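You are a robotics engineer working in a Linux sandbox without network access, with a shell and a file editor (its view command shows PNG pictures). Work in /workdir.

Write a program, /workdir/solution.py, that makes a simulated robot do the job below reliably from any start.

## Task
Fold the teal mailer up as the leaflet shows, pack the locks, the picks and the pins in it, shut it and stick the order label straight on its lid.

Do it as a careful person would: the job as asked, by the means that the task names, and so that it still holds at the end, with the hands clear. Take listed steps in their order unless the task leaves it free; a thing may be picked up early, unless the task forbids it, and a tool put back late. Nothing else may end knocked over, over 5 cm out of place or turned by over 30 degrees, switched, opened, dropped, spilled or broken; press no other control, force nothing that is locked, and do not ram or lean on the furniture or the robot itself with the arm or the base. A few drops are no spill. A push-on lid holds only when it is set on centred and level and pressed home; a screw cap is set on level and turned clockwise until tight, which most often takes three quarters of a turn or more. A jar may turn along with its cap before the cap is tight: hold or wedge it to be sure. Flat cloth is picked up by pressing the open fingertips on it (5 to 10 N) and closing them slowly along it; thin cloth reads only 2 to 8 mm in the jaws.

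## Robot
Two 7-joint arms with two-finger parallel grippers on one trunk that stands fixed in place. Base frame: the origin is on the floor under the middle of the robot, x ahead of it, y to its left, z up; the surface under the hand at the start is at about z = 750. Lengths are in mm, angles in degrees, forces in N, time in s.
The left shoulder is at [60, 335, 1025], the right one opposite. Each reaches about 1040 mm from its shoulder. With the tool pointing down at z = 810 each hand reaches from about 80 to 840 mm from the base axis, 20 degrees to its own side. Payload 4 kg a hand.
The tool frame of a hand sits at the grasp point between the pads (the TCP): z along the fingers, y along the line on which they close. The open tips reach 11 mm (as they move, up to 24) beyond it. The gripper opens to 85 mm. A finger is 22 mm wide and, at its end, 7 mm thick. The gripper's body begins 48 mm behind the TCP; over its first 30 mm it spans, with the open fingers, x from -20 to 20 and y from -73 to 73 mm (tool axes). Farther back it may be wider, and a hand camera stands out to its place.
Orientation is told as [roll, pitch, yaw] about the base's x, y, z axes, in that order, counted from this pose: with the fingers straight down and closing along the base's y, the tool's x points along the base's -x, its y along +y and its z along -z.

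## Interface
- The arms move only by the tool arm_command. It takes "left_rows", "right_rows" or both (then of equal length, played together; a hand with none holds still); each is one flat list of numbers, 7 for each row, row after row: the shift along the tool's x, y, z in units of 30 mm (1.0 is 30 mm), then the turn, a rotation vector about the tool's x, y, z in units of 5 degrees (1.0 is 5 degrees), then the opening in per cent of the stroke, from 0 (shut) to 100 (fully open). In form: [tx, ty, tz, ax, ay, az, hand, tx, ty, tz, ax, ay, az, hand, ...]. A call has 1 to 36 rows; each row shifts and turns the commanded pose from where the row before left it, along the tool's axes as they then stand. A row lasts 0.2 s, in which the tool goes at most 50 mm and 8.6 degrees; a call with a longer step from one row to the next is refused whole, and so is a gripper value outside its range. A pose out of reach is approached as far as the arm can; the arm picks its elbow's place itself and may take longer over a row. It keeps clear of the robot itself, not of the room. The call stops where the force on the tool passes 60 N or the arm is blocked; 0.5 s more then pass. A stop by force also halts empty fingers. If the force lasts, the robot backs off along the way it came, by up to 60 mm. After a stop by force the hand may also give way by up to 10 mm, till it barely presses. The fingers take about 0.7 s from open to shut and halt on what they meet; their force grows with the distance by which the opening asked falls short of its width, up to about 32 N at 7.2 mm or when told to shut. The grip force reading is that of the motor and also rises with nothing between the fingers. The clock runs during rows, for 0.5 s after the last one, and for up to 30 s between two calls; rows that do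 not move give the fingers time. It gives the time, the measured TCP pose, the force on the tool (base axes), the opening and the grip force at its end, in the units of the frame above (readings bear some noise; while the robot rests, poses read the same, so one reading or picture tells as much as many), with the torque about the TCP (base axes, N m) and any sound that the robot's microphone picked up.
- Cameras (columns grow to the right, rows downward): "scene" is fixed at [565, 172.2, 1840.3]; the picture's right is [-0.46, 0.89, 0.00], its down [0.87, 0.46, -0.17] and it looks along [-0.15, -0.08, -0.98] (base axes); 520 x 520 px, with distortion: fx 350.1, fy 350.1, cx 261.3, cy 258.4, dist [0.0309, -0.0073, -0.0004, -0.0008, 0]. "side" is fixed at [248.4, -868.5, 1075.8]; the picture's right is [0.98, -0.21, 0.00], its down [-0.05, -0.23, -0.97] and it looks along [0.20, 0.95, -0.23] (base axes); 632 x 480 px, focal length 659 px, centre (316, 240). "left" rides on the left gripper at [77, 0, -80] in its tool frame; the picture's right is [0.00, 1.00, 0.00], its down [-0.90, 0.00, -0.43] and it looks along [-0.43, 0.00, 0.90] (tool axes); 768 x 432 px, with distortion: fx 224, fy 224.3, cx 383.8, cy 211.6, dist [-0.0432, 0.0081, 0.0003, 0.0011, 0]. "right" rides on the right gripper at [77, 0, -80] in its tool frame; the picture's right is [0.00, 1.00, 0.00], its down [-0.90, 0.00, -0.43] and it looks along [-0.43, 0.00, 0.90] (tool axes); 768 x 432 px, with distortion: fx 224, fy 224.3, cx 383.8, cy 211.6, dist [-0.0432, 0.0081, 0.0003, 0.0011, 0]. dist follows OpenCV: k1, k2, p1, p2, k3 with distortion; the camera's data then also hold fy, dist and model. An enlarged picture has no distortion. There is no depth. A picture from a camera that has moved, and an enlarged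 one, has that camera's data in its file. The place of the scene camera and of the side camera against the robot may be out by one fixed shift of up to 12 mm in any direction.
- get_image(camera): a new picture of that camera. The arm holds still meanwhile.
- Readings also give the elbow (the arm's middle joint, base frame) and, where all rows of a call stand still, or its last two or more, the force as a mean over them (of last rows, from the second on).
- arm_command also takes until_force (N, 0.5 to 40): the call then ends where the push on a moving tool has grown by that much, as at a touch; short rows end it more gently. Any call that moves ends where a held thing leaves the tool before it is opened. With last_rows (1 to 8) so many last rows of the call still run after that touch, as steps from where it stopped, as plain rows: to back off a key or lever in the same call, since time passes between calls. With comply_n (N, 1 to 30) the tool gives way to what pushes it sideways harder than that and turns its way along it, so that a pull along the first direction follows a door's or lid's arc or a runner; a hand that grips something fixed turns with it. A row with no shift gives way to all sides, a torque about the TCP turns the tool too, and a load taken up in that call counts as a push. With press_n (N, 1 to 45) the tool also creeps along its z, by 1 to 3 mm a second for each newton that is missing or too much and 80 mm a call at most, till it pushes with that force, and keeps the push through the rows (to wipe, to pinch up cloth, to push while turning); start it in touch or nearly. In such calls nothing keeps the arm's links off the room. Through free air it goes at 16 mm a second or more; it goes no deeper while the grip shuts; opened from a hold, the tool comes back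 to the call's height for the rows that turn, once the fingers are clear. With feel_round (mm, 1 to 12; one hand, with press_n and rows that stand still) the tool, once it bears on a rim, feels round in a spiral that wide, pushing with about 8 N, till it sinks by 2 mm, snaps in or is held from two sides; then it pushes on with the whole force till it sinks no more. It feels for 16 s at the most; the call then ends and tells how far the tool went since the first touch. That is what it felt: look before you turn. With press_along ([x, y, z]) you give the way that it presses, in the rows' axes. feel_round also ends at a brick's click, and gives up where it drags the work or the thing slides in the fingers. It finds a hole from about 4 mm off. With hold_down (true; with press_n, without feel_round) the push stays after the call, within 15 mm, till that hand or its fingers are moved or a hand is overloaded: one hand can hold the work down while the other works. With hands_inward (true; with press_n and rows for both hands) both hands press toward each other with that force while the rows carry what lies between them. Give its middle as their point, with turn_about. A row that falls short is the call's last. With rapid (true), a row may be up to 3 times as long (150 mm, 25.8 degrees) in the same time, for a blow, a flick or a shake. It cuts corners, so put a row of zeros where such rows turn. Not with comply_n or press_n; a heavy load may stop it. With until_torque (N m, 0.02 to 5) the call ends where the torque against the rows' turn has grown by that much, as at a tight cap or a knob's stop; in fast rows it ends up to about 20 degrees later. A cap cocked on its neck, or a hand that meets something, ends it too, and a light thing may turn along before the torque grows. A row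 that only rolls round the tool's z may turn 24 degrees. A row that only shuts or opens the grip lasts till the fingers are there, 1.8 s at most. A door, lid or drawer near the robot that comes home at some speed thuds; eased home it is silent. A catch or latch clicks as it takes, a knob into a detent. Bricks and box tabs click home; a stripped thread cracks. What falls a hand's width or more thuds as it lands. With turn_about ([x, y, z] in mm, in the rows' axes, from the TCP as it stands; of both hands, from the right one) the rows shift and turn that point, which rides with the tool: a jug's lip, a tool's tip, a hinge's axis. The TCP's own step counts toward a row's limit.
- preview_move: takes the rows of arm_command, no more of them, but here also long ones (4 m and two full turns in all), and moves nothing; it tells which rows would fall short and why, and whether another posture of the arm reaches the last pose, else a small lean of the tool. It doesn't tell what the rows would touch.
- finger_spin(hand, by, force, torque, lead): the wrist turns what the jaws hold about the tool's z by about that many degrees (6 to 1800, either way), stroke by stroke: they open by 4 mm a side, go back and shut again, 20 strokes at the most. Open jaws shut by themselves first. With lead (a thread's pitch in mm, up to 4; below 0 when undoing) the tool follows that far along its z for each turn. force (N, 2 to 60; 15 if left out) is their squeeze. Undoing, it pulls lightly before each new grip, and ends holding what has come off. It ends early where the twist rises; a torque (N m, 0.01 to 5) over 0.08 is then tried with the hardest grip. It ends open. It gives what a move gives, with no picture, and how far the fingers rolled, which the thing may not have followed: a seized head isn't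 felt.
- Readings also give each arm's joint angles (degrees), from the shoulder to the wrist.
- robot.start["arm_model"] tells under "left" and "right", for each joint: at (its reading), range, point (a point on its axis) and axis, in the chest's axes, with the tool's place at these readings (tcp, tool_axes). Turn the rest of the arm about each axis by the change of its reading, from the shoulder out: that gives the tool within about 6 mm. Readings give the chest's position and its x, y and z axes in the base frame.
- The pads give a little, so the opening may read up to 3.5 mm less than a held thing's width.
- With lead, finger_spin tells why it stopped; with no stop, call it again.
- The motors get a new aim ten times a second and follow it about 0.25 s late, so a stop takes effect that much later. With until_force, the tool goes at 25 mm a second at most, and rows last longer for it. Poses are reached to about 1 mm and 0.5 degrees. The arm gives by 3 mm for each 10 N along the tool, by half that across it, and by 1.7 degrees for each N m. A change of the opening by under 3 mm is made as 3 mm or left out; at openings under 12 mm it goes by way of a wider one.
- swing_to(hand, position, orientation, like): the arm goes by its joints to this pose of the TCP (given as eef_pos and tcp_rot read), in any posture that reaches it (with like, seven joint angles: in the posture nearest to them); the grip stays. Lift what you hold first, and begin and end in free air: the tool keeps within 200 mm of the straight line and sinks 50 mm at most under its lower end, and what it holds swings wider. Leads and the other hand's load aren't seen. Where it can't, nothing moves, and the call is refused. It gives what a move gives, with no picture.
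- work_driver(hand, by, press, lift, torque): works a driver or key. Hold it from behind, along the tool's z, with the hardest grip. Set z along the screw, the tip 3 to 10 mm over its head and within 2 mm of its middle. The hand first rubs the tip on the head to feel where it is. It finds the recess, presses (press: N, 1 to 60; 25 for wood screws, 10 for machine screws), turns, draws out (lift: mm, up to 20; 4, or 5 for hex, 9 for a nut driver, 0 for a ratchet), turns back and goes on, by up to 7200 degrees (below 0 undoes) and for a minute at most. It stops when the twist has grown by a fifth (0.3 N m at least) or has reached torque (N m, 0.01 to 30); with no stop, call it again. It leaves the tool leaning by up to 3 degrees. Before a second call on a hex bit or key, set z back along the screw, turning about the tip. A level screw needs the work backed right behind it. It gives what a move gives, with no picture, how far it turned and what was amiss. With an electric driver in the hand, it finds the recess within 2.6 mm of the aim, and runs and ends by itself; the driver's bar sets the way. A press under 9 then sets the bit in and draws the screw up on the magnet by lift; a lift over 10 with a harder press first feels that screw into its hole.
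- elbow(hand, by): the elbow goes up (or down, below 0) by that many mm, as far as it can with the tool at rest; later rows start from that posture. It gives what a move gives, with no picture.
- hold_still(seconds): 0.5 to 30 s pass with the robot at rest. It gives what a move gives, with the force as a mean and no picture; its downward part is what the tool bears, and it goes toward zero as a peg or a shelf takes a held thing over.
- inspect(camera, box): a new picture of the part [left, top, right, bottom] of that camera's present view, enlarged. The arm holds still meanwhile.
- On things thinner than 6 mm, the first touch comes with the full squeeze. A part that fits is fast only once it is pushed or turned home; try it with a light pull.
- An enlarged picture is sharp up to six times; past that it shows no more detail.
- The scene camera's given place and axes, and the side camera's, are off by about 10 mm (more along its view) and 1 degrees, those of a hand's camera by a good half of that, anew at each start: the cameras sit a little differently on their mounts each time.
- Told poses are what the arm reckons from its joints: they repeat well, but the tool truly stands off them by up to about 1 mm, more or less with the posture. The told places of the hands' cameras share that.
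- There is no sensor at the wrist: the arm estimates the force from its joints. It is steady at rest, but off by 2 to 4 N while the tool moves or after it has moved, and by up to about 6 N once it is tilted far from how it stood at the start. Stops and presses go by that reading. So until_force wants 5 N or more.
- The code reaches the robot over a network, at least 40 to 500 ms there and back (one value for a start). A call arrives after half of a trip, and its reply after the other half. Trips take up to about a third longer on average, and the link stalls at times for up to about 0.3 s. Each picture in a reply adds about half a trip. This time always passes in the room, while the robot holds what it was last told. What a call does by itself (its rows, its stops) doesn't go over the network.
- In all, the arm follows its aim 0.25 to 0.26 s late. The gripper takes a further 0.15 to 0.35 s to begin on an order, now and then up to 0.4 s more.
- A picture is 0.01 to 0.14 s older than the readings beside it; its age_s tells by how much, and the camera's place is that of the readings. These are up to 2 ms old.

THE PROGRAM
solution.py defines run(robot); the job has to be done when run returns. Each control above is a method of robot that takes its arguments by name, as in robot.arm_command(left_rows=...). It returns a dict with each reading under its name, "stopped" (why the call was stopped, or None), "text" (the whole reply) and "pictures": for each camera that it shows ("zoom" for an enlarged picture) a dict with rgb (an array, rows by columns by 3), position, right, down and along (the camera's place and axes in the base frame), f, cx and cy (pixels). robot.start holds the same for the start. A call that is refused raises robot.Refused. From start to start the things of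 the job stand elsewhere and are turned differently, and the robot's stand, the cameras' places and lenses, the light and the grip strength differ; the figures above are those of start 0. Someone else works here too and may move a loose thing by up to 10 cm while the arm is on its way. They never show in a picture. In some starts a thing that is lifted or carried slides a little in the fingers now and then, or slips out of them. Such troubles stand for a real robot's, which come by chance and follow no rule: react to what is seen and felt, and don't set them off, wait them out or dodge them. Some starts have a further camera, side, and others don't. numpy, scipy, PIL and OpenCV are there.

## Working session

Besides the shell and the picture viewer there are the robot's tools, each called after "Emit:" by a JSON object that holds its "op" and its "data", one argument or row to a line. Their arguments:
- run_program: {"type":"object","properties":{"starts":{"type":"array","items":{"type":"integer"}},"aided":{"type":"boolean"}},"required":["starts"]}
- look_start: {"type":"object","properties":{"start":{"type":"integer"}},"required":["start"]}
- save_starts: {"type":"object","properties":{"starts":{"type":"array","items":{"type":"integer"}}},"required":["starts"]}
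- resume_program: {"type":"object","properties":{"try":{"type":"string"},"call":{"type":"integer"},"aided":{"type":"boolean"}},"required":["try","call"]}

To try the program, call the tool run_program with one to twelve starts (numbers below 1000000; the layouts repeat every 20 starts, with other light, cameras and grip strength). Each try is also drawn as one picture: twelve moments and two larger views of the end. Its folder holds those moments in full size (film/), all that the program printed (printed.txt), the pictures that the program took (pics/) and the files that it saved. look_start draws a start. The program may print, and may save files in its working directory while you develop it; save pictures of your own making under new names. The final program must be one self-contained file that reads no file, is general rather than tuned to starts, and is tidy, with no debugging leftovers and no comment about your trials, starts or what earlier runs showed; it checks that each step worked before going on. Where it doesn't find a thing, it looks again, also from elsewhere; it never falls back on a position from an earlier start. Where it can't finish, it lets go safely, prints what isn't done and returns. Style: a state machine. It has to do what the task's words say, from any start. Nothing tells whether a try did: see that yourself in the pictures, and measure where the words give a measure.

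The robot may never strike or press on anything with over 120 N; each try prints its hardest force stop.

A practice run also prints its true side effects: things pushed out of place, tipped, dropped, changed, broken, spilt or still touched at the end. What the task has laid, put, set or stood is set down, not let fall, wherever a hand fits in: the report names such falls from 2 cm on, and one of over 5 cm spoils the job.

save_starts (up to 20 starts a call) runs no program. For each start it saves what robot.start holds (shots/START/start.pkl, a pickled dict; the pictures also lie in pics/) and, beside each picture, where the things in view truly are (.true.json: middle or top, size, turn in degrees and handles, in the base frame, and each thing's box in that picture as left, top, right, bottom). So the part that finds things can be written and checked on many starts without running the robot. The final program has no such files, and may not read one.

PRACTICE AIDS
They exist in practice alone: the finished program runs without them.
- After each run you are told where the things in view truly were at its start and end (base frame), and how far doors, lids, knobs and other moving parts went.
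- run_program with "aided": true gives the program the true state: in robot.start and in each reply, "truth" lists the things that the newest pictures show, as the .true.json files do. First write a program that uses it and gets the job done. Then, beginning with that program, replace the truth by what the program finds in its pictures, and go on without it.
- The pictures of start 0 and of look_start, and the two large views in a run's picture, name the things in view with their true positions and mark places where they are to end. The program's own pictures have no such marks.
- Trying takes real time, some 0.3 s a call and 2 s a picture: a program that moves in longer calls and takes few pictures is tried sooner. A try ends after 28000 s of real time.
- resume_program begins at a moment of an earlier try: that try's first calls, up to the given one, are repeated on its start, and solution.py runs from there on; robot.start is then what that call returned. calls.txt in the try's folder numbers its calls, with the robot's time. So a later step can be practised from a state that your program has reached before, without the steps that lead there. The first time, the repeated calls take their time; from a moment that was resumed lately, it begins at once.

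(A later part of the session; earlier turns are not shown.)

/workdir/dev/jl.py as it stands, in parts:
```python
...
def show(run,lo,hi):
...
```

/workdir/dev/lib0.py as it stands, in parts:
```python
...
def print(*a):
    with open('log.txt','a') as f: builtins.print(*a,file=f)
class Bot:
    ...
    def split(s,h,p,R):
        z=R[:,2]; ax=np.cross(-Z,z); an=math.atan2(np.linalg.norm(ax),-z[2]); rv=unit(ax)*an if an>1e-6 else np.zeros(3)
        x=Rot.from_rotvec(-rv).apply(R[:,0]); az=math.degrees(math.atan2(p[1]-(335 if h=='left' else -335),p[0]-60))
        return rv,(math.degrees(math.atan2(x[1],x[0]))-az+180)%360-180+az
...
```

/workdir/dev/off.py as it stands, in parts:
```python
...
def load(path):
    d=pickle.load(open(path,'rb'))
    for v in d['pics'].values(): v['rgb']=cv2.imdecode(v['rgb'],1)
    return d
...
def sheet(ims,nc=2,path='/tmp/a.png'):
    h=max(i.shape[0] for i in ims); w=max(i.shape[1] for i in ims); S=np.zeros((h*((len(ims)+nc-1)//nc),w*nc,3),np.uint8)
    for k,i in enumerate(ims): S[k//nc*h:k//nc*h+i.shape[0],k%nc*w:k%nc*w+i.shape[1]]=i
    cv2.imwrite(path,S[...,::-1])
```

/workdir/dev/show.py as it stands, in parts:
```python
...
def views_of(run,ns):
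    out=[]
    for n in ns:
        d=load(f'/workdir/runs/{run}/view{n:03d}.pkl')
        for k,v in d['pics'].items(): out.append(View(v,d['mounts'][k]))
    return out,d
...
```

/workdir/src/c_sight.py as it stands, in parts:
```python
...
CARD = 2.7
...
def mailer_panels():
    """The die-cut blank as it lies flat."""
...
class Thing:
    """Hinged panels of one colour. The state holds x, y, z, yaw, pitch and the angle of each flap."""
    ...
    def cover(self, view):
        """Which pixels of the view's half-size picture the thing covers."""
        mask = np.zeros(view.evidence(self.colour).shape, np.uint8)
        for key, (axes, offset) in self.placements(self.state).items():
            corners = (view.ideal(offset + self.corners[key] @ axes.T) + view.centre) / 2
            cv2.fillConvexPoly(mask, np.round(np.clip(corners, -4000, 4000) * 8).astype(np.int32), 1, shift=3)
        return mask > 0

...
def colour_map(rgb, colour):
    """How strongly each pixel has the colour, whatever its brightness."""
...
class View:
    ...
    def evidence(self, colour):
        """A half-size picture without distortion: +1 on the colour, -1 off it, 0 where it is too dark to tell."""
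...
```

```bash
cd /workdir; cat src/f_pack.py src/h_label.py; ls dev; cat dev/mk2.py; cat dev/show.py; cat dev/off.py; cat dev/part.sh; ls runs | tail -20
```

```text
class Packer(Folder):
    """Putting the goods into the box."""

    def pinpoint(self, thing, views, radius):
        """Fits one of the goods, starting within that radius of where it is thought to be; its height takes two views."""
        self.sight.search(thing, views, radius, np.arange(-90, 90, 10), 3)
        return self.sight.fit(thing, views, {"x": 4, "y": 4, "z": 6 if len(views) > 1 else 1, "yaw": 8}, (5, 3, 2)) > 0.55

    def spot(self, thing):
        """Looks for one of the goods to the left of the mailer, then over the rest of the bench."""
        home = Frame(*self.place.origin, AHEAD)
        for u, v, w in ((-390, 30, 230), (-200, 0, 260), (-450, 130, 280), (-330, -60, 280)):
            self.arms.fly(home, {LEFT: Aim(vec(u, v, w), leaning(0, 0, V), STROKE)}, 160)
            view = self.sight.view("left")
            for place in self.sight.blobs(view, thing.colour, BENCH_Z + BOARD_HEIGHT + 12):
                thing.frame = Frame(*place + 4 * W, 0)
                if self.pinpoint(thing, [view], 9):
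                    return
        raise Setback(f"the {thing.name} are not in sight")

    def take(self, thing, width):
        """Grips one of the goods across its width, after a last look from just above it."""
        for _ in range(3):
            before = thing.frame
            outward = bearing(before.origin - SHOULDER[LEFT]) - 45
            frame = Frame(*before.origin, outward + wrap(before.yaw - outward, 180))
            views = []
            for v, height in ((50, 110), (-30, 70)):
                self.arms.fly(frame, {LEFT: Aim(vec(0, v, 55), leaning(0, 0, U), STROKE)}, height)
                views.append(self.sight.view("left"))
            if not self.pinpoint(thing, views, 12):
                self.spot(thing)
            elif np.linalg.norm(thing.frame.origin - before.origin) < 15:
                break
        else:
            raise Setback(f"the {thing.name} do not stay in place")
        frame = Frame(*thing.frame.origin, frame.yaw + wrap(thing.frame.yaw - frame.yaw, 180))
        around = Aim(-9 * W, leaning(0, 0, U), width)
        self.arms.move(frame, {LEFT: [shifted(regapped(around, width + 18), up * W) for up in (45, 20, 0)]}, 14)
        if self.arms.lag(LEFT) > 3.5:
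            raise Setback(f"the fingers came down on top of the {thing.name}")
        self.arms.move(frame, {LEFT: [regapped(around, width - 2.5)]})
        self.check_grip(LEFT, thing.name, width - 2.2, width + 4)
        self.loads[LEFT] = frame.aim_to_base(regapped(around, width - 2.5))

    def pack(self, name):
        """Carries one of the goods over the wall and sets it down on the box's floor."""
        thing, (_, (_, width, height), u) = self.goods[name], GOODS[name]
        self.spot(thing)
        if not self.is_packed(thing):
            self.take(thing, width)
            # Beside a wall the hand leans toward the middle; between two others the fingertips stay above them.
            lean = -18 * np.sign(u) if abs(u) > 20 else 0
            low = CARD + 1 + (7 * cos(lean) + width / 2 * abs(sin(lean)) if lean else 10)
            down = regapped(Aim(vec(u, 3, low), leaning(lean, 0, -V), width), width - 2.5)
            self.fly({LEFT: Aim(vec(-160, 0, 50), leaning(0, 0, -V), down.gap)}, 50)
            self.move({LEFT: [Aim(vec(-160, 0, 85), leaning(0, 0, -V), down.gap), down._replace(tip=vec(u, 3, 90))]})
            if not self.carries():
                raise Setback(f"the {name} slipped out of the fingers")
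            self.move({LEFT: [shifted(down, 25 * W), shifted(down, 10 * W), down]}, 15)
            del self.loads[LEFT]
            free = regapped(down, width + 5)
            self.move({LEFT: [free, drawn_back(free, 25), shifted(drawn_back(free, 25), 60 * W)]}, 25)
            self.fly({LEFT: Aim(vec(u / 2, 25, 125), leaning(0, 0, -V), STROKE)})
            thing.frame = self.box.frame.moved(vec(u, 3, CARD + height), 90)
            if not (self.pinpoint(thing, [self.sight.view("left")], 15) and self.is_packed(thing)):
                raise Setback(f"the {name} are not seen in the box")

    def carries(self):
        return LEFT in self.loads and self.arms.reading(LEFT, "opening") > self.loads[LEFT].gap + 0.3

    def is_packed(self, thing):
        u, v, w = self.box.frame.to_local(thing.frame.origin)
        return abs(u) < 70 and abs(v) < 35 and w < 45


class Labeller(Closer):
    """Taking the label from its feeder and sticking it on the lid."""

    LID_TOP = 57.0
    LABEL_ON_LID = vec(19.5, 1, LID_TOP)

    def fetch_label(self):
        """Slides the right hand's jaws over the label's free edge from the side, shuts them and peels it off."""
        self.label.colour = "bright"
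        self.locate_label(15 + 60 * self.attempt)
        frame, axes = self.label.frame, leaning(85, 0, V)
        spread, shut = aims_with(axes, 21), aims_with(axes)
        self.arms.fly(frame, {RIGHT: spread(75, -25, 1)}, 150)
        self.arms.move(frame, {RIGHT: [spread(27, -25, 0.5), *[shut(27, -25, 0.5)] * 4]}, 10)
        self.loads[RIGHT] = frame.aim_to_base(shut(27, -25, 0.5))
        self.arms.move(frame, {RIGHT: [shut(27, -25, 10), shut(27, -22, 30), shut(27, -22, 70)]}, 4)

    def see_label(self, expected, pitch, radius):
        """Fits the label over the teal lid from above; returns whether it is there."""
        self.fly({LEFT: Aim(vec(-20, 0, 140), leaning(-35, 0, U), STROKE)}, 140)
        view = self.sight.view("left")
        self.label.colour, self.label.frame, self.label.state["pitch"] = "not teal", expected, pitch
        self.sight.search(self.label, [view], radius, np.arange(-30, 31, 3), 2)
        self.sight.fit(self.label, [view], {"x": 3, "y": 3, "z": 3, "yaw": 4}, (8, 4, 3))
        return view.evidence("teal")[self.label.cover(view)].mean() < -0.4

    def lay_label(self):
        """Holds the label over the lid, corrects its place by sight, and lowers it under a finger of the left hand."""
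        self.observe()
        axes, finger = leaning(70, 0, V), aims_with(leaning(0, 0, -U))
        shut, spread = aims_with(axes), aims_with(axes, 17)
        # The hand is steered in a frame that is moved until the label hangs straight over its place.
        wanted, frame = self.box.frame.moved(self.LABEL_ON_LID + (-2, 0, 27)), self.box.frame
        self.arms.fly(frame, {RIGHT: shut(42, -24, 100)}, 140)
        for _ in range(3):
            if not self.see_label(wanted, -25, 24):
                del self.loads[RIGHT]
                raise Setback("the label is not in the fingers", "fetch the label")
            twist, shift = wrap(wanted.yaw - self.label.frame.yaw), (wanted.origin - self.label.frame.origin) * (1, 1, 0)
            pivot = self.label.frame.origin
            frame = Frame(*(pivot + turn(W, twist) @ (frame.origin - pivot) + shift), frame.yaw + twist)
            self.arms.move(frame, {RIGHT: [shut(42, -24, 100)]}, 8)
            if abs(twist) < 2 and np.linalg.norm(shift) < 3:
                break
        self.arms.move(frame, {RIGHT: [shut(42, -24, 81)]}, 3)
        self.fly({LEFT: finger(-5, -10, 85)}, 130)
        self.arms.move(frame, {RIGHT: [*[spread(42, -24, 81)] * 3, spread(44, -24, 74)]}, 3)
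        del self.loads[RIGHT]
        self.move({LEFT: [finger(-5, -10, 66), finger(-5, -10, self.LID_TOP, 0, 0, -12)]}, 4)
        self.arms.move(frame, {RIGHT: [spread(80, -24, 74)]}, 3)
        self.arms.move(frame, {RIGHT: [spread(130, -24, 90), spread(170, -24, 140)]}, 10)
        self.move({LEFT: [finger(-5, -10, 80)]})
        if not self.see_label(self.box.frame.moved(self.LABEL_ON_LID), 0, 20):
            self.arms.move(frame, {RIGHT: [shut(170, -24, 140)]})
            self.loads[RIGHT] = self.arms.now(RIGHT)
            raise Setback("the label did not stay on the lid")

    def press_label(self):
        """Presses the label down all over, from the end that already sticks, and checks how it and the lid sit."""
        finger = aims_with(leaning(0, 0, -U))
        spots = [self.LABEL_ON_LID + (u, v, 0) for u in (-33, -11, 11, 33) for v in (0, 24, -24)]
        self.fly({LEFT: finger(*spots[0] + 12 * W)}, 80)
        self.move({LEFT: [aim for spot in spots for aim in (
            finger(*spot + 10 * W), *[finger(*spot - W, 0, 0, -10)] * 2, finger(*spot + 10 * W))]}, 13)
        self.observe({"lid": 91})
        self.check("lid", 78, 105)
        found = self.see_label(self.box.frame.moved(self.LABEL_ON_LID), 0, 30)
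        self.look()
        if not found or abs(wrap(self.label.frame.yaw - self.box.frame.yaw)) > 8:
            raise Setback("the label is not seen straight on the lid")


e1.py
e2.py
e3.py
e4.py
e5.py
e6.py
e7.py
ed.py
fitk.py
hook.py
jl.py
layouts.pkl
lib0.py
log.sh
m1.py
mk.py
mk2.py
mock.py
off.py
part.sh
sheet.py
show.py
st.py
st_old.py
vis.py
x_flip.py
x_iron.py
x_lid.py
x_steps.py
"""mk2.py final | mk2.py [strict] [stop=state] [from=run_dir:call[:stop[:at]] ...] [extra=file]"""
import sys,glob
src=''.join(open(f).read() for f in sorted(glob.glob('/workdir/src/[a-z]_*.py')))
if 'final' not in sys.argv:
    o=dict(a.split('=',1) for a in sys.argv[1:] if '=' in a); snaps=[]
    for a in sys.argv[1:]:
        if a.startswith('from='):
            r,n,*rest=a[5:].split(':'); rest+=[None,None]
            snaps.append((open(f'/workdir/runs/{r}/snap{int(n):03d}.pkl','rb').read(),rest[0] or o.get('stop'),rest[1] or o.get('at')))
    src+=f"\n_STOP={o.get('stop')!r}\n_STRICT={'strict' in sys.argv}\n_SNAPS={snaps!r}\n"+open('/workdir/dev/hook.py').read()
    if 'extra' in o: src+='\n'+open(o['extra']).read()
open('/workdir/solution.py','w').write(src)
compile(src,'solution.py','exec')
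# show.py run n1,n2,... [scale] [truth]  : draws the box (state stored at the picture, or truth) on pictures
exec(open('/workdir/dev/off.py').read())
def state_from_truth(box,tr):
    m=tr['teal mailer']; box.frame=Frame(*m['centre'][:2],750,m['yaw'])
    for k in list(box.panels)[1:]:
        x=tr.get(k) or tr.get(k.replace(' wing',' lid wing')) or tr.get(k.replace('tuck','lid tuck'))
        if x and 'now' in x: box.state[k]=x['now']
def views_of(run,ns):
    out=[]
    for n in ns:
        d=load(f'/workdir/runs/{run}/view{n:03d}.pkl')
        for k,v in d['pics'].items(): out.append(View(v,d['mounts'][k]))
    return out,d
if __name__=='__main__' and len(sys.argv)>2 and sys.argv[0].endswith('show.py'):
    run=sys.argv[1]; ns=[int(a) for a in sys.argv[2].split(',')]; sc=float(sys.argv[3]) if len(sys.argv)>3 else 1
    ims=[]
    for n in ns:
        vs,d=views_of(run,[n]); box=Thing('m','teal',mailer_panels(),CARD); box.state.update(d['state'])
        if 'truth' in sys.argv: state_from_truth(box,d['truth'])
        ims+=[draw(v,[] if 'bare' in sys.argv else [box],sc,30 if sc>1 else None) for v in vs]
    sheet(ims,2)
import glob,pickle,sys,time
src=''.join(open(f).read() for f in sorted(glob.glob('/workdir/src/[a-z]_*.py')))
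exec(compile(src,'sol','exec'))
np.set_printoptions(precision=1,suppress=True,linewidth=200)
def load(path):
    d=pickle.load(open(path,'rb'))
    for v in d['pics'].values(): v['rgb']=cv2.imdecode(v['rgb'],1)
    return d
def draw(view,things,scale=1,crop=None):
    im=cv2.resize(view.rgb.astype(np.uint8),None,fx=scale,fy=scale,interpolation=cv2.INTER_CUBIC)
    allp=[]
    for t in things:
        k,p,n=t.silhouette(view)
        if not len(k): continue
        px=view.project(t.place(t.state,k,p)); tg,good=view.edges(t.colour,px,n,2); allp.append(px)
        for q,g in zip(px,good): cv2.circle(im,tuple(np.round(((q+.5)*scale-.5)*8).astype(int).tolist()),8 if scale<2 else 12,(0,255,0) if g else (255,0,0),-1,cv2.LINE_AA,3)
    if crop and allp:
        a=np.concatenate(allp); lo=np.maximum(a.min(0)-crop,0)*scale; hi=(a.max(0)+crop)*scale
        im=im[int(lo[1]):int(hi[1]),int(lo[0]):int(hi[0])]
    return im
def sheet(ims,nc=2,path='/tmp/a.png'):
    h=max(i.shape[0] for i in ims); w=max(i.shape[1] for i in ims); S=np.zeros((h*((len(ims)+nc-1)//nc),w*nc,3),np.uint8)
    for k,i in enumerate(ims): S[k//nc*h:k//nc*h+i.shape[0],k%nc*w:k%nc*w+i.shape[1]]=i
    cv2.imwrite(path,S[...,::-1])
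#!/bin/bash
# part.sh run from to [width]
awk -v a="== $2" -v b="== $3" 'index($0,a)==1{p=1} index($0,b)==1&&p&&index($0,a)!=1{exit} p' /workdir/runs/$1/log.txt | sed -E 's/ (locks|picks|pins)\([^)]*\)//g; s/ [LR](front|back)_ear=8[0-9]\/(89|90)\??//g; s/ sw[lr]=-?[0-9]+//g' | grep -v ' elbow | $' | sed -E 's/ !stops so far: [0-9]+, the hardest at [0-9]+ N//' | cut -c1-${4:-170}
070_start9
071_start13
071_start17
071_start18
071_start2
072_start17
073_start17
074_start13
075_start2
076_start13
077_start13
078_start13
079_start100
079_start101
079_start103
079_start105
079_start106
079_start107
079_start108
079_start18
```

```bash
cd /workdir; cat dev/hook.py; dev/part.sh 079_start100 "crease the tuck" "crease the wings" 220 | head -70
```

```text
# ======== dev hook
import builtins as _b, sys as _sys, pickle as _pk, time as _tm
np.set_printoptions(precision=1,suppress=True,linewidth=200)
def LOG(*a):
    with open('log.txt','a') as f: _b.print(*a,file=f)
def _key(n): return n.replace('teal mailer ','').replace(' wall','').replace('lid wing','wing')
def _short(n): return n.replace('right ','R').replace('left ','L').replace(' ','_')
class Spy:
    def __init__(s,r,n=0): s.r=r; s.start=r.start; s.Refused=r.Refused; s.n=n; s.seen={}; s.job=None; s.truth={}; s.fresh={}; s.note(r.start,'start')
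    def note(s,out,name):
        t={_key(x['name']):x for x in out.get('truth') or []}; s.truth.update(t); s.fresh.update({k:s.n for k in t})
        j=s.job
        if out.get('pictures'):
            pk={k:{**v,'rgb':cv2.imencode('.png',np.asarray(v['rgb'],np.uint8))[1]} for k,v in out['pictures'].items() if k!='side'}
            _pk.dump(dict(pics=pk,truth=dict(s.truth),state=dict(j.box.state) if j else None,mounts={k:v.copy() for k,v in j.sight.mounts.items()} if j else None,where=s.where()),open(f'view{s.n:03d}.pkl','wb'))
        txt=[]
        for k,x in t.items():
            if k=='teal mailer' and j:
                c=j.box.frame.to_local(x['centre']); st=f"box({c[0]:.0f},{c[1]:.0f},{c[2]:.0f};{wrap(x['yaw']-j.box.frame.yaw):.0f})".replace('-0','0')+(f" tilt{x['tilt']}" if x['tilt'] else '')
                key=(tuple(x['centre']),x['yaw'],x['tilt'])
                o=s.seen.get(k)
                if o is None or np.abs(np.subtract(o[0],key[0])).max()>1.5 or abs(o[1]-key[1])>1.5: txt.append(st); s.seen[k]=key
            elif 'now' in x and x['name'].startswith('teal'):
                if abs(s.seen.get(k,0)-x['now'])>=2.5: txt.append(f"{_short(k)}={x['now']:.0f}"); s.seen[k]=x['now']
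            elif k in('locks','pins','picks','order label') and j:
                o=s.seen.get(k); key=(x['centre'],x['yaw'],x['tilt'])
                if o is not None and (np.abs(np.subtract(o[0],key[0])).max()>2.5 or abs(o[1]-key[1])>2.5):
                    c=j.box.frame.to_local(x['centre']); txt.append(f"{k}({c[0]:.0f},{c[1]:.0f},{c[2]:.0f};{wrap(x['yaw']-j.box.frame.yaw):.0f},t{x['tilt']:.0f})"); s.seen[k]=key
                if o is None: s.seen[k]=key
        return ' '.join(sorted(txt))
    def where(s):
        f=_sys._getframe(); out=[]
        while f:
            if isinstance(f.f_locals.get('self'),Job) and f.f_code.co_name not in('run','<lambda>','<listcomp>','move','fly','look','step','observe2'): out.append((f.f_code.co_name,f.f_lineno))
            f=f.f_back
        return out[0][0] if out else ''
    def __getattr__(s,name):
        def call(**kw):
            out=getattr(s.r,name)(**kw); s.n+=1; j=s.job; txt=f'#{s.n} {s.where()}'
            if name=='arm_command':
                old=j.arms.reply; j.arms.reply=out
                for sd,h in HAND.items():
                    if h+'_rows' in kw:
                        t=j.tip(sd); F=j.box.frame.axes.T@out[h+'_wrist_force']; g=kw[h+'_rows'][-1]*.85
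                        txt+=f" {h[0]}[{t[0]:.0f} {t[1]:.0f} {t[2]:.0f}]"+(f" F({F[0]:.0f} {F[1]:.0f} {F[2]:.0f})" if np.abs(F).max()>4.5 else '')+(f" op{out[h+'_opening']:.1f}"+(f"/{out[h+'_finger_force']:.0f}N" if g>1 else '') if out[h+'_opening']>g+.6 and g<75 else '')
                        q=out[h+'_joint angles']
                        if max(abs(q[k]) for k in (0,2,4,6))>165 or q[3]>141 or q[3]<12 or not 4<q[5]<112: txt+=f' q{np.round(q).astype(int).tolist()}'
                j.arms.reply=old
            if name in('arm_command','elbow'):
                old=j.arms.reply; j.arms.reply=out
                for sd,h in HAND.items():
                    p=j.arms.measured(sd); wr=p.tcp-WRIST_TO_TCP*p.axes[:,2]; o=unit(wr-SHOULDER[sd]); e=vec(*out[h+'_elbow'])-SHOULDER[sd]; up=unit(W-o*o[2])
                    sw=math.degrees(math.atan2(e@np.cross(up,o),e@up))
                    if abs(sw-s.seen.get(h,0))>(15 if name!='elbow' else 2): txt+=f' sw{h[0]}={sw:.0f}'; s.seen[h]=sw
                j.arms.reply=old
            if name!='arm_command': txt+=' '+{'get_image':'look','hold_still':'wait'}.get(name,name)
            extra=['!'+l[:190] for l in out['text'].split('\n') if not l.startswith(('stops so far','left_','right_','chest','time_s','left joints','right joints'))] if name!='get_image' else []
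            tr=s.note(out,name)
            if name in('arm_command','elbow','swing_to'):
                with open('joints.txt','a') as f: _b.print(s.n,s.where(),name[:3],*[np.round(out[h+'_joint angles']).astype(int).tolist() for h in HAND.values()],file=f)
            if name in('arm_command','elbow') or extra or tr: LOG(txt,'|',tr,*extra)
            return out
        return call
def _seen(job,spy,tag):
    b=job.box; x=spy.truth.get('teal mailer'); txt=f'  SEEN {tag}'
    if x:
        c=b.frame.to_local(x['centre']); txt+=f" err({c[0]:.1f},{c[1]:.1f};{wrap(x['yaw']-b.frame.yaw):.1f})"
    for k in list(b.panels)[1:]:
        t=spy.truth.get(k,{}).get('now')
        if t is not None and abs(t-b.state[k])>4: txt+=f" {_short(k)}={b.state[k]:.0f}/{t:.0f}"+('' if spy.n-spy.fresh[k]<3 else '?')
    LOG(txt)
_fit=Sight.fit; _T0=_tm.time()
def run(robot):
    global _STOP
    snap=None
    if _SNAPS and robot.start['time_s']>1:
        snap,_STOP,_AT=min(((_pk.loads(a),b,c) for a,b,c in _SNAPS),key=lambda s:abs(s[0].get('time',robot.start['time_s'])-robot.start['time_s'])+sum(np.linalg.norm(s[0]['poses'][k][0]-robot.start[h+'_eef_pos']) for k,h in HAND.items()))
    spy=Spy(robot,snap['n'] if snap else 0); job=Job(spy); spy.job=job
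    def fit(self,thing,*a,**k):
        t0=_tm.process_time(); r=_fit(self,thing,*a,**k); tag=f'{thing.name} {r:.2f} {_tm.process_time()-t0:.1f}s'
        if thing is job.box: _seen(job,spy,tag)
        else:
            x=spy.truth.get({'label':'order label'}.get(thing.name,thing.name)); c=thing.frame.to_local(x['centre'])+(0,0,8*(thing.name!='label')) if x else thing.frame.origin
            LOG('  SEEN',tag,c,f"{wrap((x['yaw'] if x else 0)-thing.frame.yaw,180):.1f}")
        return r
    Sight.fit=fit
    
    if snap:
        job.state=snap['state']; spy.start={**robot.start,'arm_model':snap['model']}; spy.seen=snap['seen']
        job.arms.poses={k:Pose(*v) for k,v in snap['poses'].items()}
        for k,v in snap['mounts'].items(): job.sight.mounts[k][:]=v
        for t in _things(job): t.state.update(snap['things'].get(t.name,{}))
        job.holds={k:Hold(Aim(*h[0]),[Aim(*w) for w in h[1]],h[2] if len(h)>2 else {}) for k,h in snap['holds'].items()}; job.loads.update({k:Aim(*a) for k,a in snap.get('loads',{}).items()})
        job.place=Frame(*snap['place']) if snap['place'] else None
        job.__dict__.update(snap['plain'])
        if _AT: job.state=_AT
        for k in HAND:
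            m=job.arms.measured(k)
            if k not in job.holds and np.linalg.norm(m.tcp-job.arms.poses[k].tcp)>4: job.arms.poses[k]=m; LOG('pose reset',k)
    states=job.states
    def wrapped(name,f):
        def step():
            LOG(f"== {name} #{spy.n} t={job.arms.reply['time_s']:.0f} try {job.attempt} real={_tm.time()-_T0:.0f}")
            _pk.dump(dict(n=spy.n,time=job.arms.reply['time_s'],state=name,model=spy.start['arm_model'],seen=spy.seen,poses={k:tuple(v) for k,v in job.arms.poses.items()},mounts=job.sight.mounts,things={t.name:t.state for t in _things(job)},
                holds={k:(tuple(h.aim),[tuple(w) for w in h.way_out],h.springs) for k,h in job.holds.items()},loads={k:tuple(a) for k,a in job.loads.items()},place=(*job.place.origin,job.place.yaw) if job.place else None,
                plain={k:v for k,v in job.__dict__.items() if isinstance(v,(int,float,str,list,set,tuple)) and k!='attempt'}),open(f'snap{spy.n:03d}.pkl','wb'))
            if name==_STOP: raise SystemExit
            try: return f()
            except (Setback,robot.Refused) as e:
                LOG('SETBACK',e)
                if _STRICT: raise SystemExit
                raise
        return step
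    job.states={k:wrapped(k,f) for k,f in states.items()}
    try: job.run()
    except SystemExit: pass
    LOG('time',job.arms.reply['time_s'],f'real={_tm.time()-_T0:.0f}')
def _things(job): return [job.box,job.label,*getattr(job,'goods',{}).values()]
== crease the tuck #254 t=583 try 0 real=1312
#255 observe l[-166 -34 149] r[163 -45 151] | 
  SEEN mailer 0.69 1.0s err(0.6,-1.6;0.1) Linner=93/85 Rinner=93/88
#258 take_lid l[-132 113 159] | 
#259 take_lid l[-60 52 103] F(-1 1 5) op2.8 | box(1,1,2;0) lid=-1
#260 crease_tuck r[-16 83 190] | 
#261 crease_tuck r[-17 21 139] F(0 -0 5) | tuck_flap=133
#263 crease_tuck r[129 23 229] | tuck_flap=75
#264 observe r[163 -45 151] | 
  SEEN mailer 0.70 0.6s err(0.2,-2.0;0.7) Linner=93/85 Rinner=92/88?
SETBACK the tuck flap stands at 35 degrees
#267 free_hands r[162 -45 152] | 
#268 let_go l[-116 47 158] | lid=-16
#269 observe l[-166 -36 148] r[163 -43 151] | 
  SEEN mailer 0.60 1.4s err(1.0,-1.6;0.1) back=97/91? Lwing=-13/-0 Linner=90/85 Rwing=-17/-1 Rtop=97/92
== crease the tuck #271 t=619 try 1 real=1408
#272 observe l[-167 -34 148] r[163 -44 151] | 
  SEEN mailer 0.66 1.1s err(0.7,-1.6;-0.1) back=96/91? Lwing=-11/-0 Linner=90/85 Rwing=-16/-1 Rtop=97/92
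#275 take_lid l[-132 94 169] | 
#276 take_lid l[-59 53 104] F(1 1 7) op2.8 | box(0,2,2;0) lid=-1
#277 crease_tuck r[-16 83 190] | 
#278 crease_tuck r[-16 22 138] F(-1 -0 5) | tuck_flap=136
#279 crease_tuck wait |
#280 crease_tuck r[129 23 228] | tuck_flap=81
#281 observe r[163 -45 152] | 
  SEEN mailer 0.71 0.6s err(0.1,-2.3;0.6) back=96/91 Lwing=-11/-0 Linner=90/85 Rwing=-16/-1 Rtop=97/92?
SETBACK the tuck flap stands at 13 degrees
#284 free_hands r[162 -46 153] | 
#285 let_go l[-115 47 158] op50.8/0N | lid=-16
#286 observe l[-166 -36 148] r[164 -43 151] | 
  SEEN mailer 0.62 1.2s err(0.9,-2.2;-0.6) back=100/91? lid=-21/-16? Lwing=-18/1 Linner=90/85 Rwing=-26/-1 Rtop=97/92
== crease the tuck #288 t=658 try 2 real=1510
#289 observe l[-167 -32 148] r[163 -46 151] | 
  SEEN mailer 0.66 1.2s err(1.2,-2.9;-0.5) back=98/91? Lwing=-16/1 Linner=90/85 Rwing=-22/-1 Rtop=97/92
#292 take_lid l[-132 81 173] | 
#293 take_lid l[-60 53 104] F(1 2 5) op2.8 | box(1,1,2;0) lid=-1
#294 crease_tuck r[-16 83 190] | 
#295 crease_tuck r[-16 22 137] | tuck_flap=136
#296 crease_tuck wait | box(1,3,2;0) tuck_flap=140
#297 crease_tuck r[130 23 228] | tuck_flap=83
#298 observe r[162 -46 151] | box(0,1,2;-1)
  SEEN mailer 0.67 0.5s err(-0.8,-2.7;0.0) back=98/91 Lwing=-16/-0 Linner=90/85 Rwing=-19/-1 Rtop=97/92?
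SETBACK the tuck flap stands at 6 degrees
#301 free_hands r[162 -46 152] | 
#302 let_go l[-117 47 159] | lid=-16
#303 observe l[-167 -34 149] r[163 -44 151] | 
  SEEN mailer 0.68 1.3s err(0.0,-2.9;-0.5) back=98/91? Lwing=-16/-0 Rwing=-21/-1 Rtop=97/92
== crease the tuck #305 t=698 try 3 real=1616
#306 observe l[-167 -33 149] r[163 -45 151] | 
  SEEN mailer 0.67 1.2s err(0.2,-2.4;-0.7) back=97/91? Lwing=-14/-0 Rwing=-18/-1 Rtop=97/92
#309 take_lid l[-132 86 171] | 
#310 take_lid l[-60 53 104] F(-1 1 5) op2.8 | box(0,2,2;0) lid=-0
#311 crease_tuck r[-16 84 189] | 
#312 crease_tuck r[-16 22 137] | tuck_flap=138
#314 crease_tuck r[130 24 228] | tuck_flap=83
#315 observe r[163 -46 151] | 
  SEEN mailer 0.73 0.6s err(0.0,-2.2;0.7) back=98/91 Lwing=-12/0 Ltop=99/94 Rwing=-18/-1 Rtop=97/92?
SETBACK the tuck flap stands at 7 degrees
#318 free_hands r[163 -46 152] | 
#319 let_go l[-116 48 160] | lid=-16
time 739.4 real=1715
```

```bash
cd /workdir; dev/part.sh 079_start107 "fold the back wall" "raise the left side" 200 | head -90; grep -E '^(8[0-9]|9[0-9]) ' runs/079_start107/joints.txt
```

```text
== fold the back wall #71 t=172 try 0 real=324
#72 grip_lid l[-156 146 85] | 
#73 grip_lid l[-78 146 43] | 
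#74 grip_lid l[-68 107 58] op2.8 | back=6 lid=84
#75 grip_lid l[-68 107 52] F(2 2 8) op3.2 | back=-0 lid=90
#76 fold_back l[-68 69 102] F(-2 4 20) op2.8 | back=95 lid=-31
#77 let_go r[43 -11 134] | 
#78 fold_back l[-68 36 84] F(0 -0 13) op3.2 | back=137 lid=-75
#79 fold_back wait | Lback_ear=-5
#80 fold_back l[-69 68 89] F(-0 -3 12) op3.2 | Lback_ear=-1 back=114 lid=-67
#81 keep_lid l[-68 92 86] F(-0 -1 14) op3.2 | back=95 box(-1,3,2;0) lid=-59
#82 observe r[165 -35 150] | 
  SEEN mailer 0.81 0.2s err(2.5,-0.7;0.5) Lfront_ear=4/-31? Rfront_ear=-2/-31
== fold the right ears #83 t=200 try 0 real=399
#84 fold_ear r[197 76 98] | 
#85 fold_ear r[122 76 14] q[-1, 45, 18, 124, -70, 56, 168] | 
#86 fold_ear r[69 31 12] F(18 -5 -2) q[-15, 44, -10, 134, -82, 34, 175] | Rback_ear=144 back=87 box(-4,-2,2;1) lid=-51
#88 fold_ear r[143 22 58] | Rback_ear=82 box(2,-9,2;1) lid=-48
#89 observe r[165 -35 149] | back=84
  SEEN mailer 0.71 0.3s err(2.8,-0.2;0.2) Lfront_ear=7/-31? Rfront_ear=-2/-31
#91 fold_ear r[154 -106 113] q[7, 5, 13, 144, -29, 44, -63] | 
#92 fold_ear r[114 -92 10] q[8, 32, 4, 143, -57, 27, -42] | Rfront_ear=-24
#93 fold_ear r[60 -29 9] q[8, 32, -12, 142, -89, 12, -21] | Lwing=-2 Rfront_ear=-0 back=93 box(5,21,1;4) front=130 lid=-56
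#95 fold_ear r[127 -22 66] | box(14,19,6;6) tilt3
#96 observe r[165 -36 150] | Louter=3
  SEEN mailer 0.15 0.4s err(15.1,12.6;4.4) front=89/130? back=83/93 lid=-50/-57 Lfront_ear=7/-31? Rfront_ear=85/0
  SEEN mailer 0.35 0.4s err(3.0,-8.2;-2.0) front=91/130? Lfront_ear=6/-31? Rfront_ear=85/0
  SEEN mailer 0.39 0.4s err(3.1,-8.4;-2.1) front=91/130? Lfront_ear=6/-31? Rfront_ear=85/0
SETBACK the mailer is not in sight
#99 free_hands r[163 -36 150] | 
#100 let_go l[-143 114 84] | box(15,14,1;6) lid=-36
#101 observe l[-163 -44 149] r[165 -36 150] | 
  SEEN mailer 0.44 1.3s err(2.9,1.4;0.9) front=92/130? back=72/93? Lfront_ear=-4/-31 Lback_ear=5/0 Lwing=-33/-1? Ltop=5/1 Rfront_ear=85/0 Rback_ear=27/82 Rwing=-18/1? Router=-18/1 Rtop=-14/1 Rinner=-1
  SEEN mailer 0.66 1.2s err(-0.5,-0.5;-0.1) front=91/130? back=71/93? lid=-40/-36? Lwing=8/-1? Ltop=5/1 Rfront_ear=83/0 Rback_ear=93/82 Rwing=-16/1? Rinner=-6/-0
== fold the right ears #103 t=249 try 1 real=526
#104 pinch r[64 -55 109] | back=72 front=90
#105 pinch r[46 -50 19] | 
#106 pinch r[45 -50 19] F(-3 -0 9) op2.8 | box(-1,2,2;0)
#107 grip_lid l[-155 146 115] | 
#108 grip_lid l[-77 116 85] | 
#109 grip_lid l[-67 53 112] op2.8 | back=85 box(0,1,6;0) tilt5 front=95 lid=-1
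#110 grip_lid l[-68 52 103] op3.2 | back=92 box(-1,2,2;0) front=90
#111 keep_lid l[-70 84 91] F(-4 -1 19) op3.2 | Lwing=0 lid=-42
#112 let_go r[65 -55 109] | 
== fold the left ears #112 t=278 try 0 real=585
#113 pinch r[65 -55 109] | 
#114 pinch r[45 -51 19] | 
#115 pinch r[45 -50 20] F(-1 -1 9) op3.2 | 
#116 let_go l[-148 105 81] | back=72
#117 observe l[-167 -25 148] | 
  SEEN mailer 0.60 0.5s err(-1.3,0.5;-0.2) lid=-34/-42? Lwing=5/0 Rfront_ear=83/0 Rback_ear=92/82 Rwing=-16/1?
#119 fold_ear l[-196 81 96] | 
#120 fold_ear l[-121 81 11] q[4, 46, -14, 125, -96, 28, 165] | 
#121 fold_ear l[-57 36 18] q[25, 43, -3, 127, -112, 34, 167] | Lback_ear=155 back=68
#123 fold_ear l[-143 28 67] | Lback_ear=88
#124 observe l[-167 -25 149] | 
  SEEN mailer 0.57 0.5s err(-1.1,0.7;-0.2) lid=-36/-42? Lwing=5/0 Rfront_ear=83/0 Rback_ear=90/82 Rwing=-15/1?
#126 fold_ear l[-154 -106 113] | 
#127 fold_ear l[-113 -91 8] | 
#128 fold_ear l[-61 -23 12] F(-10 6 7) | Lfront_ear=150 box(1,-2,2;1)
#130 fold_ear l[-126 -23 65] | Lfront_ear=86 box(-1,0,2;0)
#131 observe l[-166 -24 148] | 
  SEEN mailer 0.55 0.5s err(-1.4,0.8;0.0) lid=-33/-42? Lwing=5/0? Rfront_ear=83/0 Rback_ear=89/82 Rwing=-15/1?
80 fold_back arm [9, 56, -7, 88, -49, 74, 90] [60, 13, 38, 125, -25, 43, -97]
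81 keep_lid arm [8, 64, -6, 75, -48, 85, 80] [60, 13, 38, 125, -25, 43, -97]
82 observe arm [8, 64, -6, 75, -48, 85, 80] [0, 14, 28, 136, -44, 59, 152]
84 fold_ear arm [8, 64, -6, 75, -48, 85, 80] [-7, 35, 26, 118, -53, 68, 157]
85 fold_ear arm [8, 64, -6, 75, -48, 85, 80] [-1, 45, 18, 124, -70, 56, 168]
86 fold_ear arm [8, 64, -6, 75, -48, 85, 80] [-15, 44, -10, 134, -82, 34, 175]
88 fold_ear arm [8, 64, -6, 75, -48, 85, 79] [-21, 35, -1, 131, -57, 45, 161]
89 observe arm [8, 64, -6, 75, -48, 85, 79] [-20, 14, 3, 135, -41, 54, 144]
91 fold_ear arm [8, 64, -6, 75, -48, 85, 79] [7, 5, 13, 144, -29, 44, -63]
92 fold_ear arm [8, 64, -6, 75, -48, 85, 79] [8, 32, 4, 143, -57, 27, -42]
93 fold_ear arm [8, 63, -6, 75, -48, 85, 79] [8, 32, -12, 142, -89, 12, -21]
95 fold_ear arm [9, 64, -6, 75, -48, 85, 79] [7, 19, 7, 140, -50, 29, -47]
96 observe arm [9, 64, -6, 75, -48, 85, 79] [-13, 13, 12, 136, -42, 56, 148]
99 free_hands arm [9, 64, -6, 75, -48, 85, 79] [-12, 13, 12, 136, -42, 55, 146]
```

```bash
cd /workdir; dev/part.sh 079_start105 "raise the right side" "roll the right side" 200 | head -50; cat > /tmp/t1.py <<'E'
exec(open('/workdir/dev/show.py').read().split("if __name__")[0])
vs,d=views_of('079_start105',[148]); v=vs[0]
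box=Thing('m','teal',mailer_panels(),CARD); box.state.update(d['state'])
e=v.evidence('teal'); c=box.cover(v)
im=np.dstack([(e+1)*120]*3).astype(np.uint8); im[...,0][c]=255
cm=colour_map(v.rgb,'teal')
sheet([cv2.resize(im,None,fx=2,fy=2,interpolation=0),np.clip(v.rgb*2,0,255).astype(np.uint8),np.dstack([np.clip(cm*400,0,255)]*3).astype(np.uint8)],2)
for a in range(0,111,10):
    box.state['right outer']=a; print(a,e[box.cover(v)].sum())
print(d['state'])
E
python3 /tmp/t1.py; python3 - <<'E'
import pickle
L=pickle.load(open('/workdir/dev/layouts.pkl','rb'))
print(type(L)); 
k=list(L)[0] if isinstance(L,dict) else 0
print(str(L[k])[:800])
E
```

```text
== raise the right side #125 t=350 try 0 real=835
#126 grip_lid l[-155 157 109] q[-10, 76, -1, 33, -41, 114, 79] | 
#127 grip_lid l[-155 158 113] F(-3 -1 -5) q[-10, 75, -1, 34, -41, 113, 79] | 
#128 grip_lid l[-78 128 82] | lid=-35
#129 grip_lid l[-68 54 115] op3.3 | back=87 lid=-0
#130 grip_lid l[-68 53 111] F(-2 -0 11) op3.3 | box(-2,1,1;-1) front=90
#131 keep_lid l[-69 88 97] F(-3 -1 9) op3.3 | back=91 lid=-43
#132 let_go r[62 -54 109] | 
#133 observe r[165 -38 150] | Lfront_ear=85
  SEEN mailer 0.79 0.4s err(0.5,-0.8;-0.0) Louter=38/42 Ltop=18/0 Linner=15/28 Rfront_ear=83/87
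#135 raise_side r[223 -24 14] | 
#136 sound r[221 -24 -0] F(4 -4 20) | 
#137 lift_edge l[-66 88 97] F(-10 -1 8) op3.3 r[215 -24 -0] F(10 -1 8) | 
#138 lift_edge l[-66 88 97] F(-9 -0 8) op3.3 r[199 -25 38] F(11 -2 7) | Rinner=31 Rtop=15
#139 lift_edge l[-66 88 97] F(-3 -1 7) op3.3 r[225 -25 2] | Rinner=11 Rtop=2
#140 raise_side r[154 -25 40] F(5 1 2) | Rinner=79 Router=9 Rtop=16 lid=-40
#141 raise_side r[205 -24 79] | Rinner=38 Router=1 Rtop=4
#142 raise_side r[175 -12 79] | 
#143 raise_side r[175 -12 25] | 
#144 raise_side r[149 -11 25] F(5 -1 2) op3.3 | Rinner=75 Router=3 Rtop=12
#145 raise_side r[88 -11 81] op3.3 | Rback_ear=90 Rinner=1 Router=90 Rtop=-0
#146 raise_side r[125 -12 114] | Rback_ear=84 Rinner=24 Router=42 Rtop=3
#147 observe r[165 -40 149] | back=88
  SEEN mailer 0.64 0.6s err(2.0,-1.2;0.3) Louter=37/42 Ltop=18/0 Linner=15/28 Rfront_ear=83/87 Router=99/42 Rtop=15/3 Rinner=10/24
SETBACK the right outer flap stands at 99 degrees
#150 free_hands r[167 -39 148] | 
#151 let_go l[-144 110 87] q[-10, 75, 0, 43, -40, 112, 80] | box(2,-3,1;-1) lid=-30
#152 observe l[-164 -40 150] r[165 -39 148] | 
  SEEN mailer 0.71 1.1s err(0.8,0.8;-0.9) back=69/88? Lback_ear=102/89 Lwing=4/0? Ltop=15/0 Linner=14/28 Router=107/41 Rtop=14/3 Rinner=9/24
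== raise the right side #154 t=422 try 1 real=1013
#155 pinch r[64 -55 109] | 
#157 pinch r[45 -51 19] | back=70
#158 pinch r[45 -51 18] op2.6 | 
#159 grip_lid l[-155 142 125] | Lfront_ear=88 box(1,0,3;0) tilt3 front=93
#160 grip_lid l[-78 113 95] | 
#161 grip_lid l[-67 54 114] op2.6 | lid=2
#162 grip_lid l[-68 54 111] F(-3 1 12) op2.6 | front=90
#163 keep_lid l[-69 89 97] F(-5 0 13) op3.3 | Router=40 lid=-40
#164 let_go r[65 -55 109] | back=88
#165 observe r[165 -39 149] | 
  SEEN mailer 0.62 0.6s err(0.6,-1.3;-0.4) Lback_ear=102/89 Ltop=15/0 Linner=14/28 Router=107/40? Rtop=14/3 Rinner=8/24
SETBACK the right outer flap stands at 107 degrees
#168 free_hands r[165 -41 148] | 
#169 let_go l[-145 114 88] | box(3,-3,1;0) lid=-27
#170 observe l[-164 -38 150] r[165 -41 148] | Lfront_ear=85
  SEEN mailer 0.67 1.3s err(1.1,-1.1;-0.7) front=94/90? back=71/88? Lback_ear=102/89 Lwing=-20/0? Ltop=12/0 Linner=19/28 Rfront_ear=92/87 Rwing=-18/1? Router=109/39 Rtop=14/3 Rinner=8/24
== raise the right side #172 t=471 try 2 real=1124
#173 pinch r[65 -55 108] | 
#174 pinch r[45 -51 18] | back=69
#175 pinch r[46 -51 18] op2.6 | 
0 6657.0
10 6693.0
20 6845.0
30 7064.0
40 7422.0
50 7765.0
60 7833.0
70 7799.0
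80 7850.0
90 7870.0
100 7889.0
110 7884.0
{'x': 439.82439245319546, 'y': 67.47292855621787, 'z': np.float64(750.0), 'yaw': -89.98129678723721, 'pitch': 0.0, 'front': 91.28991260604481, 'back': 90.72232450225225, 'lid': -41.48993969731172, 'tuck': 0.0, 'left front ear': 83.79468657867793, 'left back ear': 85.56111900359734, 'left wing': 0.0, 'left outer': 37.78541823001325, 'left top': 17.859936789918933, 'left inner': 15.218612189516392, 'right front ear': 82.93302932296812, 'right back ear': 83.62597436229112, 'right wing': 0.0, 'right outer': 42, 'right top': 15, 'right inner': 10}
<class 'dict'>
{'teal mailer': {'name': 'teal mailer', 'centre': [387.0, 94.0, 751.0], 'size': [176.0, 103.0, 3.0], 'yaw': -90.0, 'tilt': 0, 'foot_top_z': [750.0, 753.0], 'box': [233, 228, 297, 282]}, 'locks': {'name': 'locks', 'centre': [470.0, 456.0, 767.0], 'size': [58.0, 36.0, 16.0], 'yaw': -99.0, 'tilt': 0, 'foot_top_z': [759.0, 775.0], 'box': [347, 323, 371, 344]}, 'teal mailer inside': {'name': 'teal mailer inside', 'top': [391.0, 94.0, 753.0], 'size': [132.0, 76.0], 'yaw': -90.0}, 'picks': {'name': 'picks', 'centre': [333.0, 484.0, 767.0], 'size': [56.0, 38.0, 16.0], 'yaw': -97.0, 'tilt': 0, 'foot_top_z': [759.0, 775.0], 'box': [375, 287, 398, 308]}, 'pins': {'name': 'pins', 'centre': [401.0, 470.0, 767.0], 'size': [60.0, 32.0, 16.0], 'yaw': -106.0, 'tilt': 0, 'foot_top_z': [759.0, 775.0], 'box':
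```

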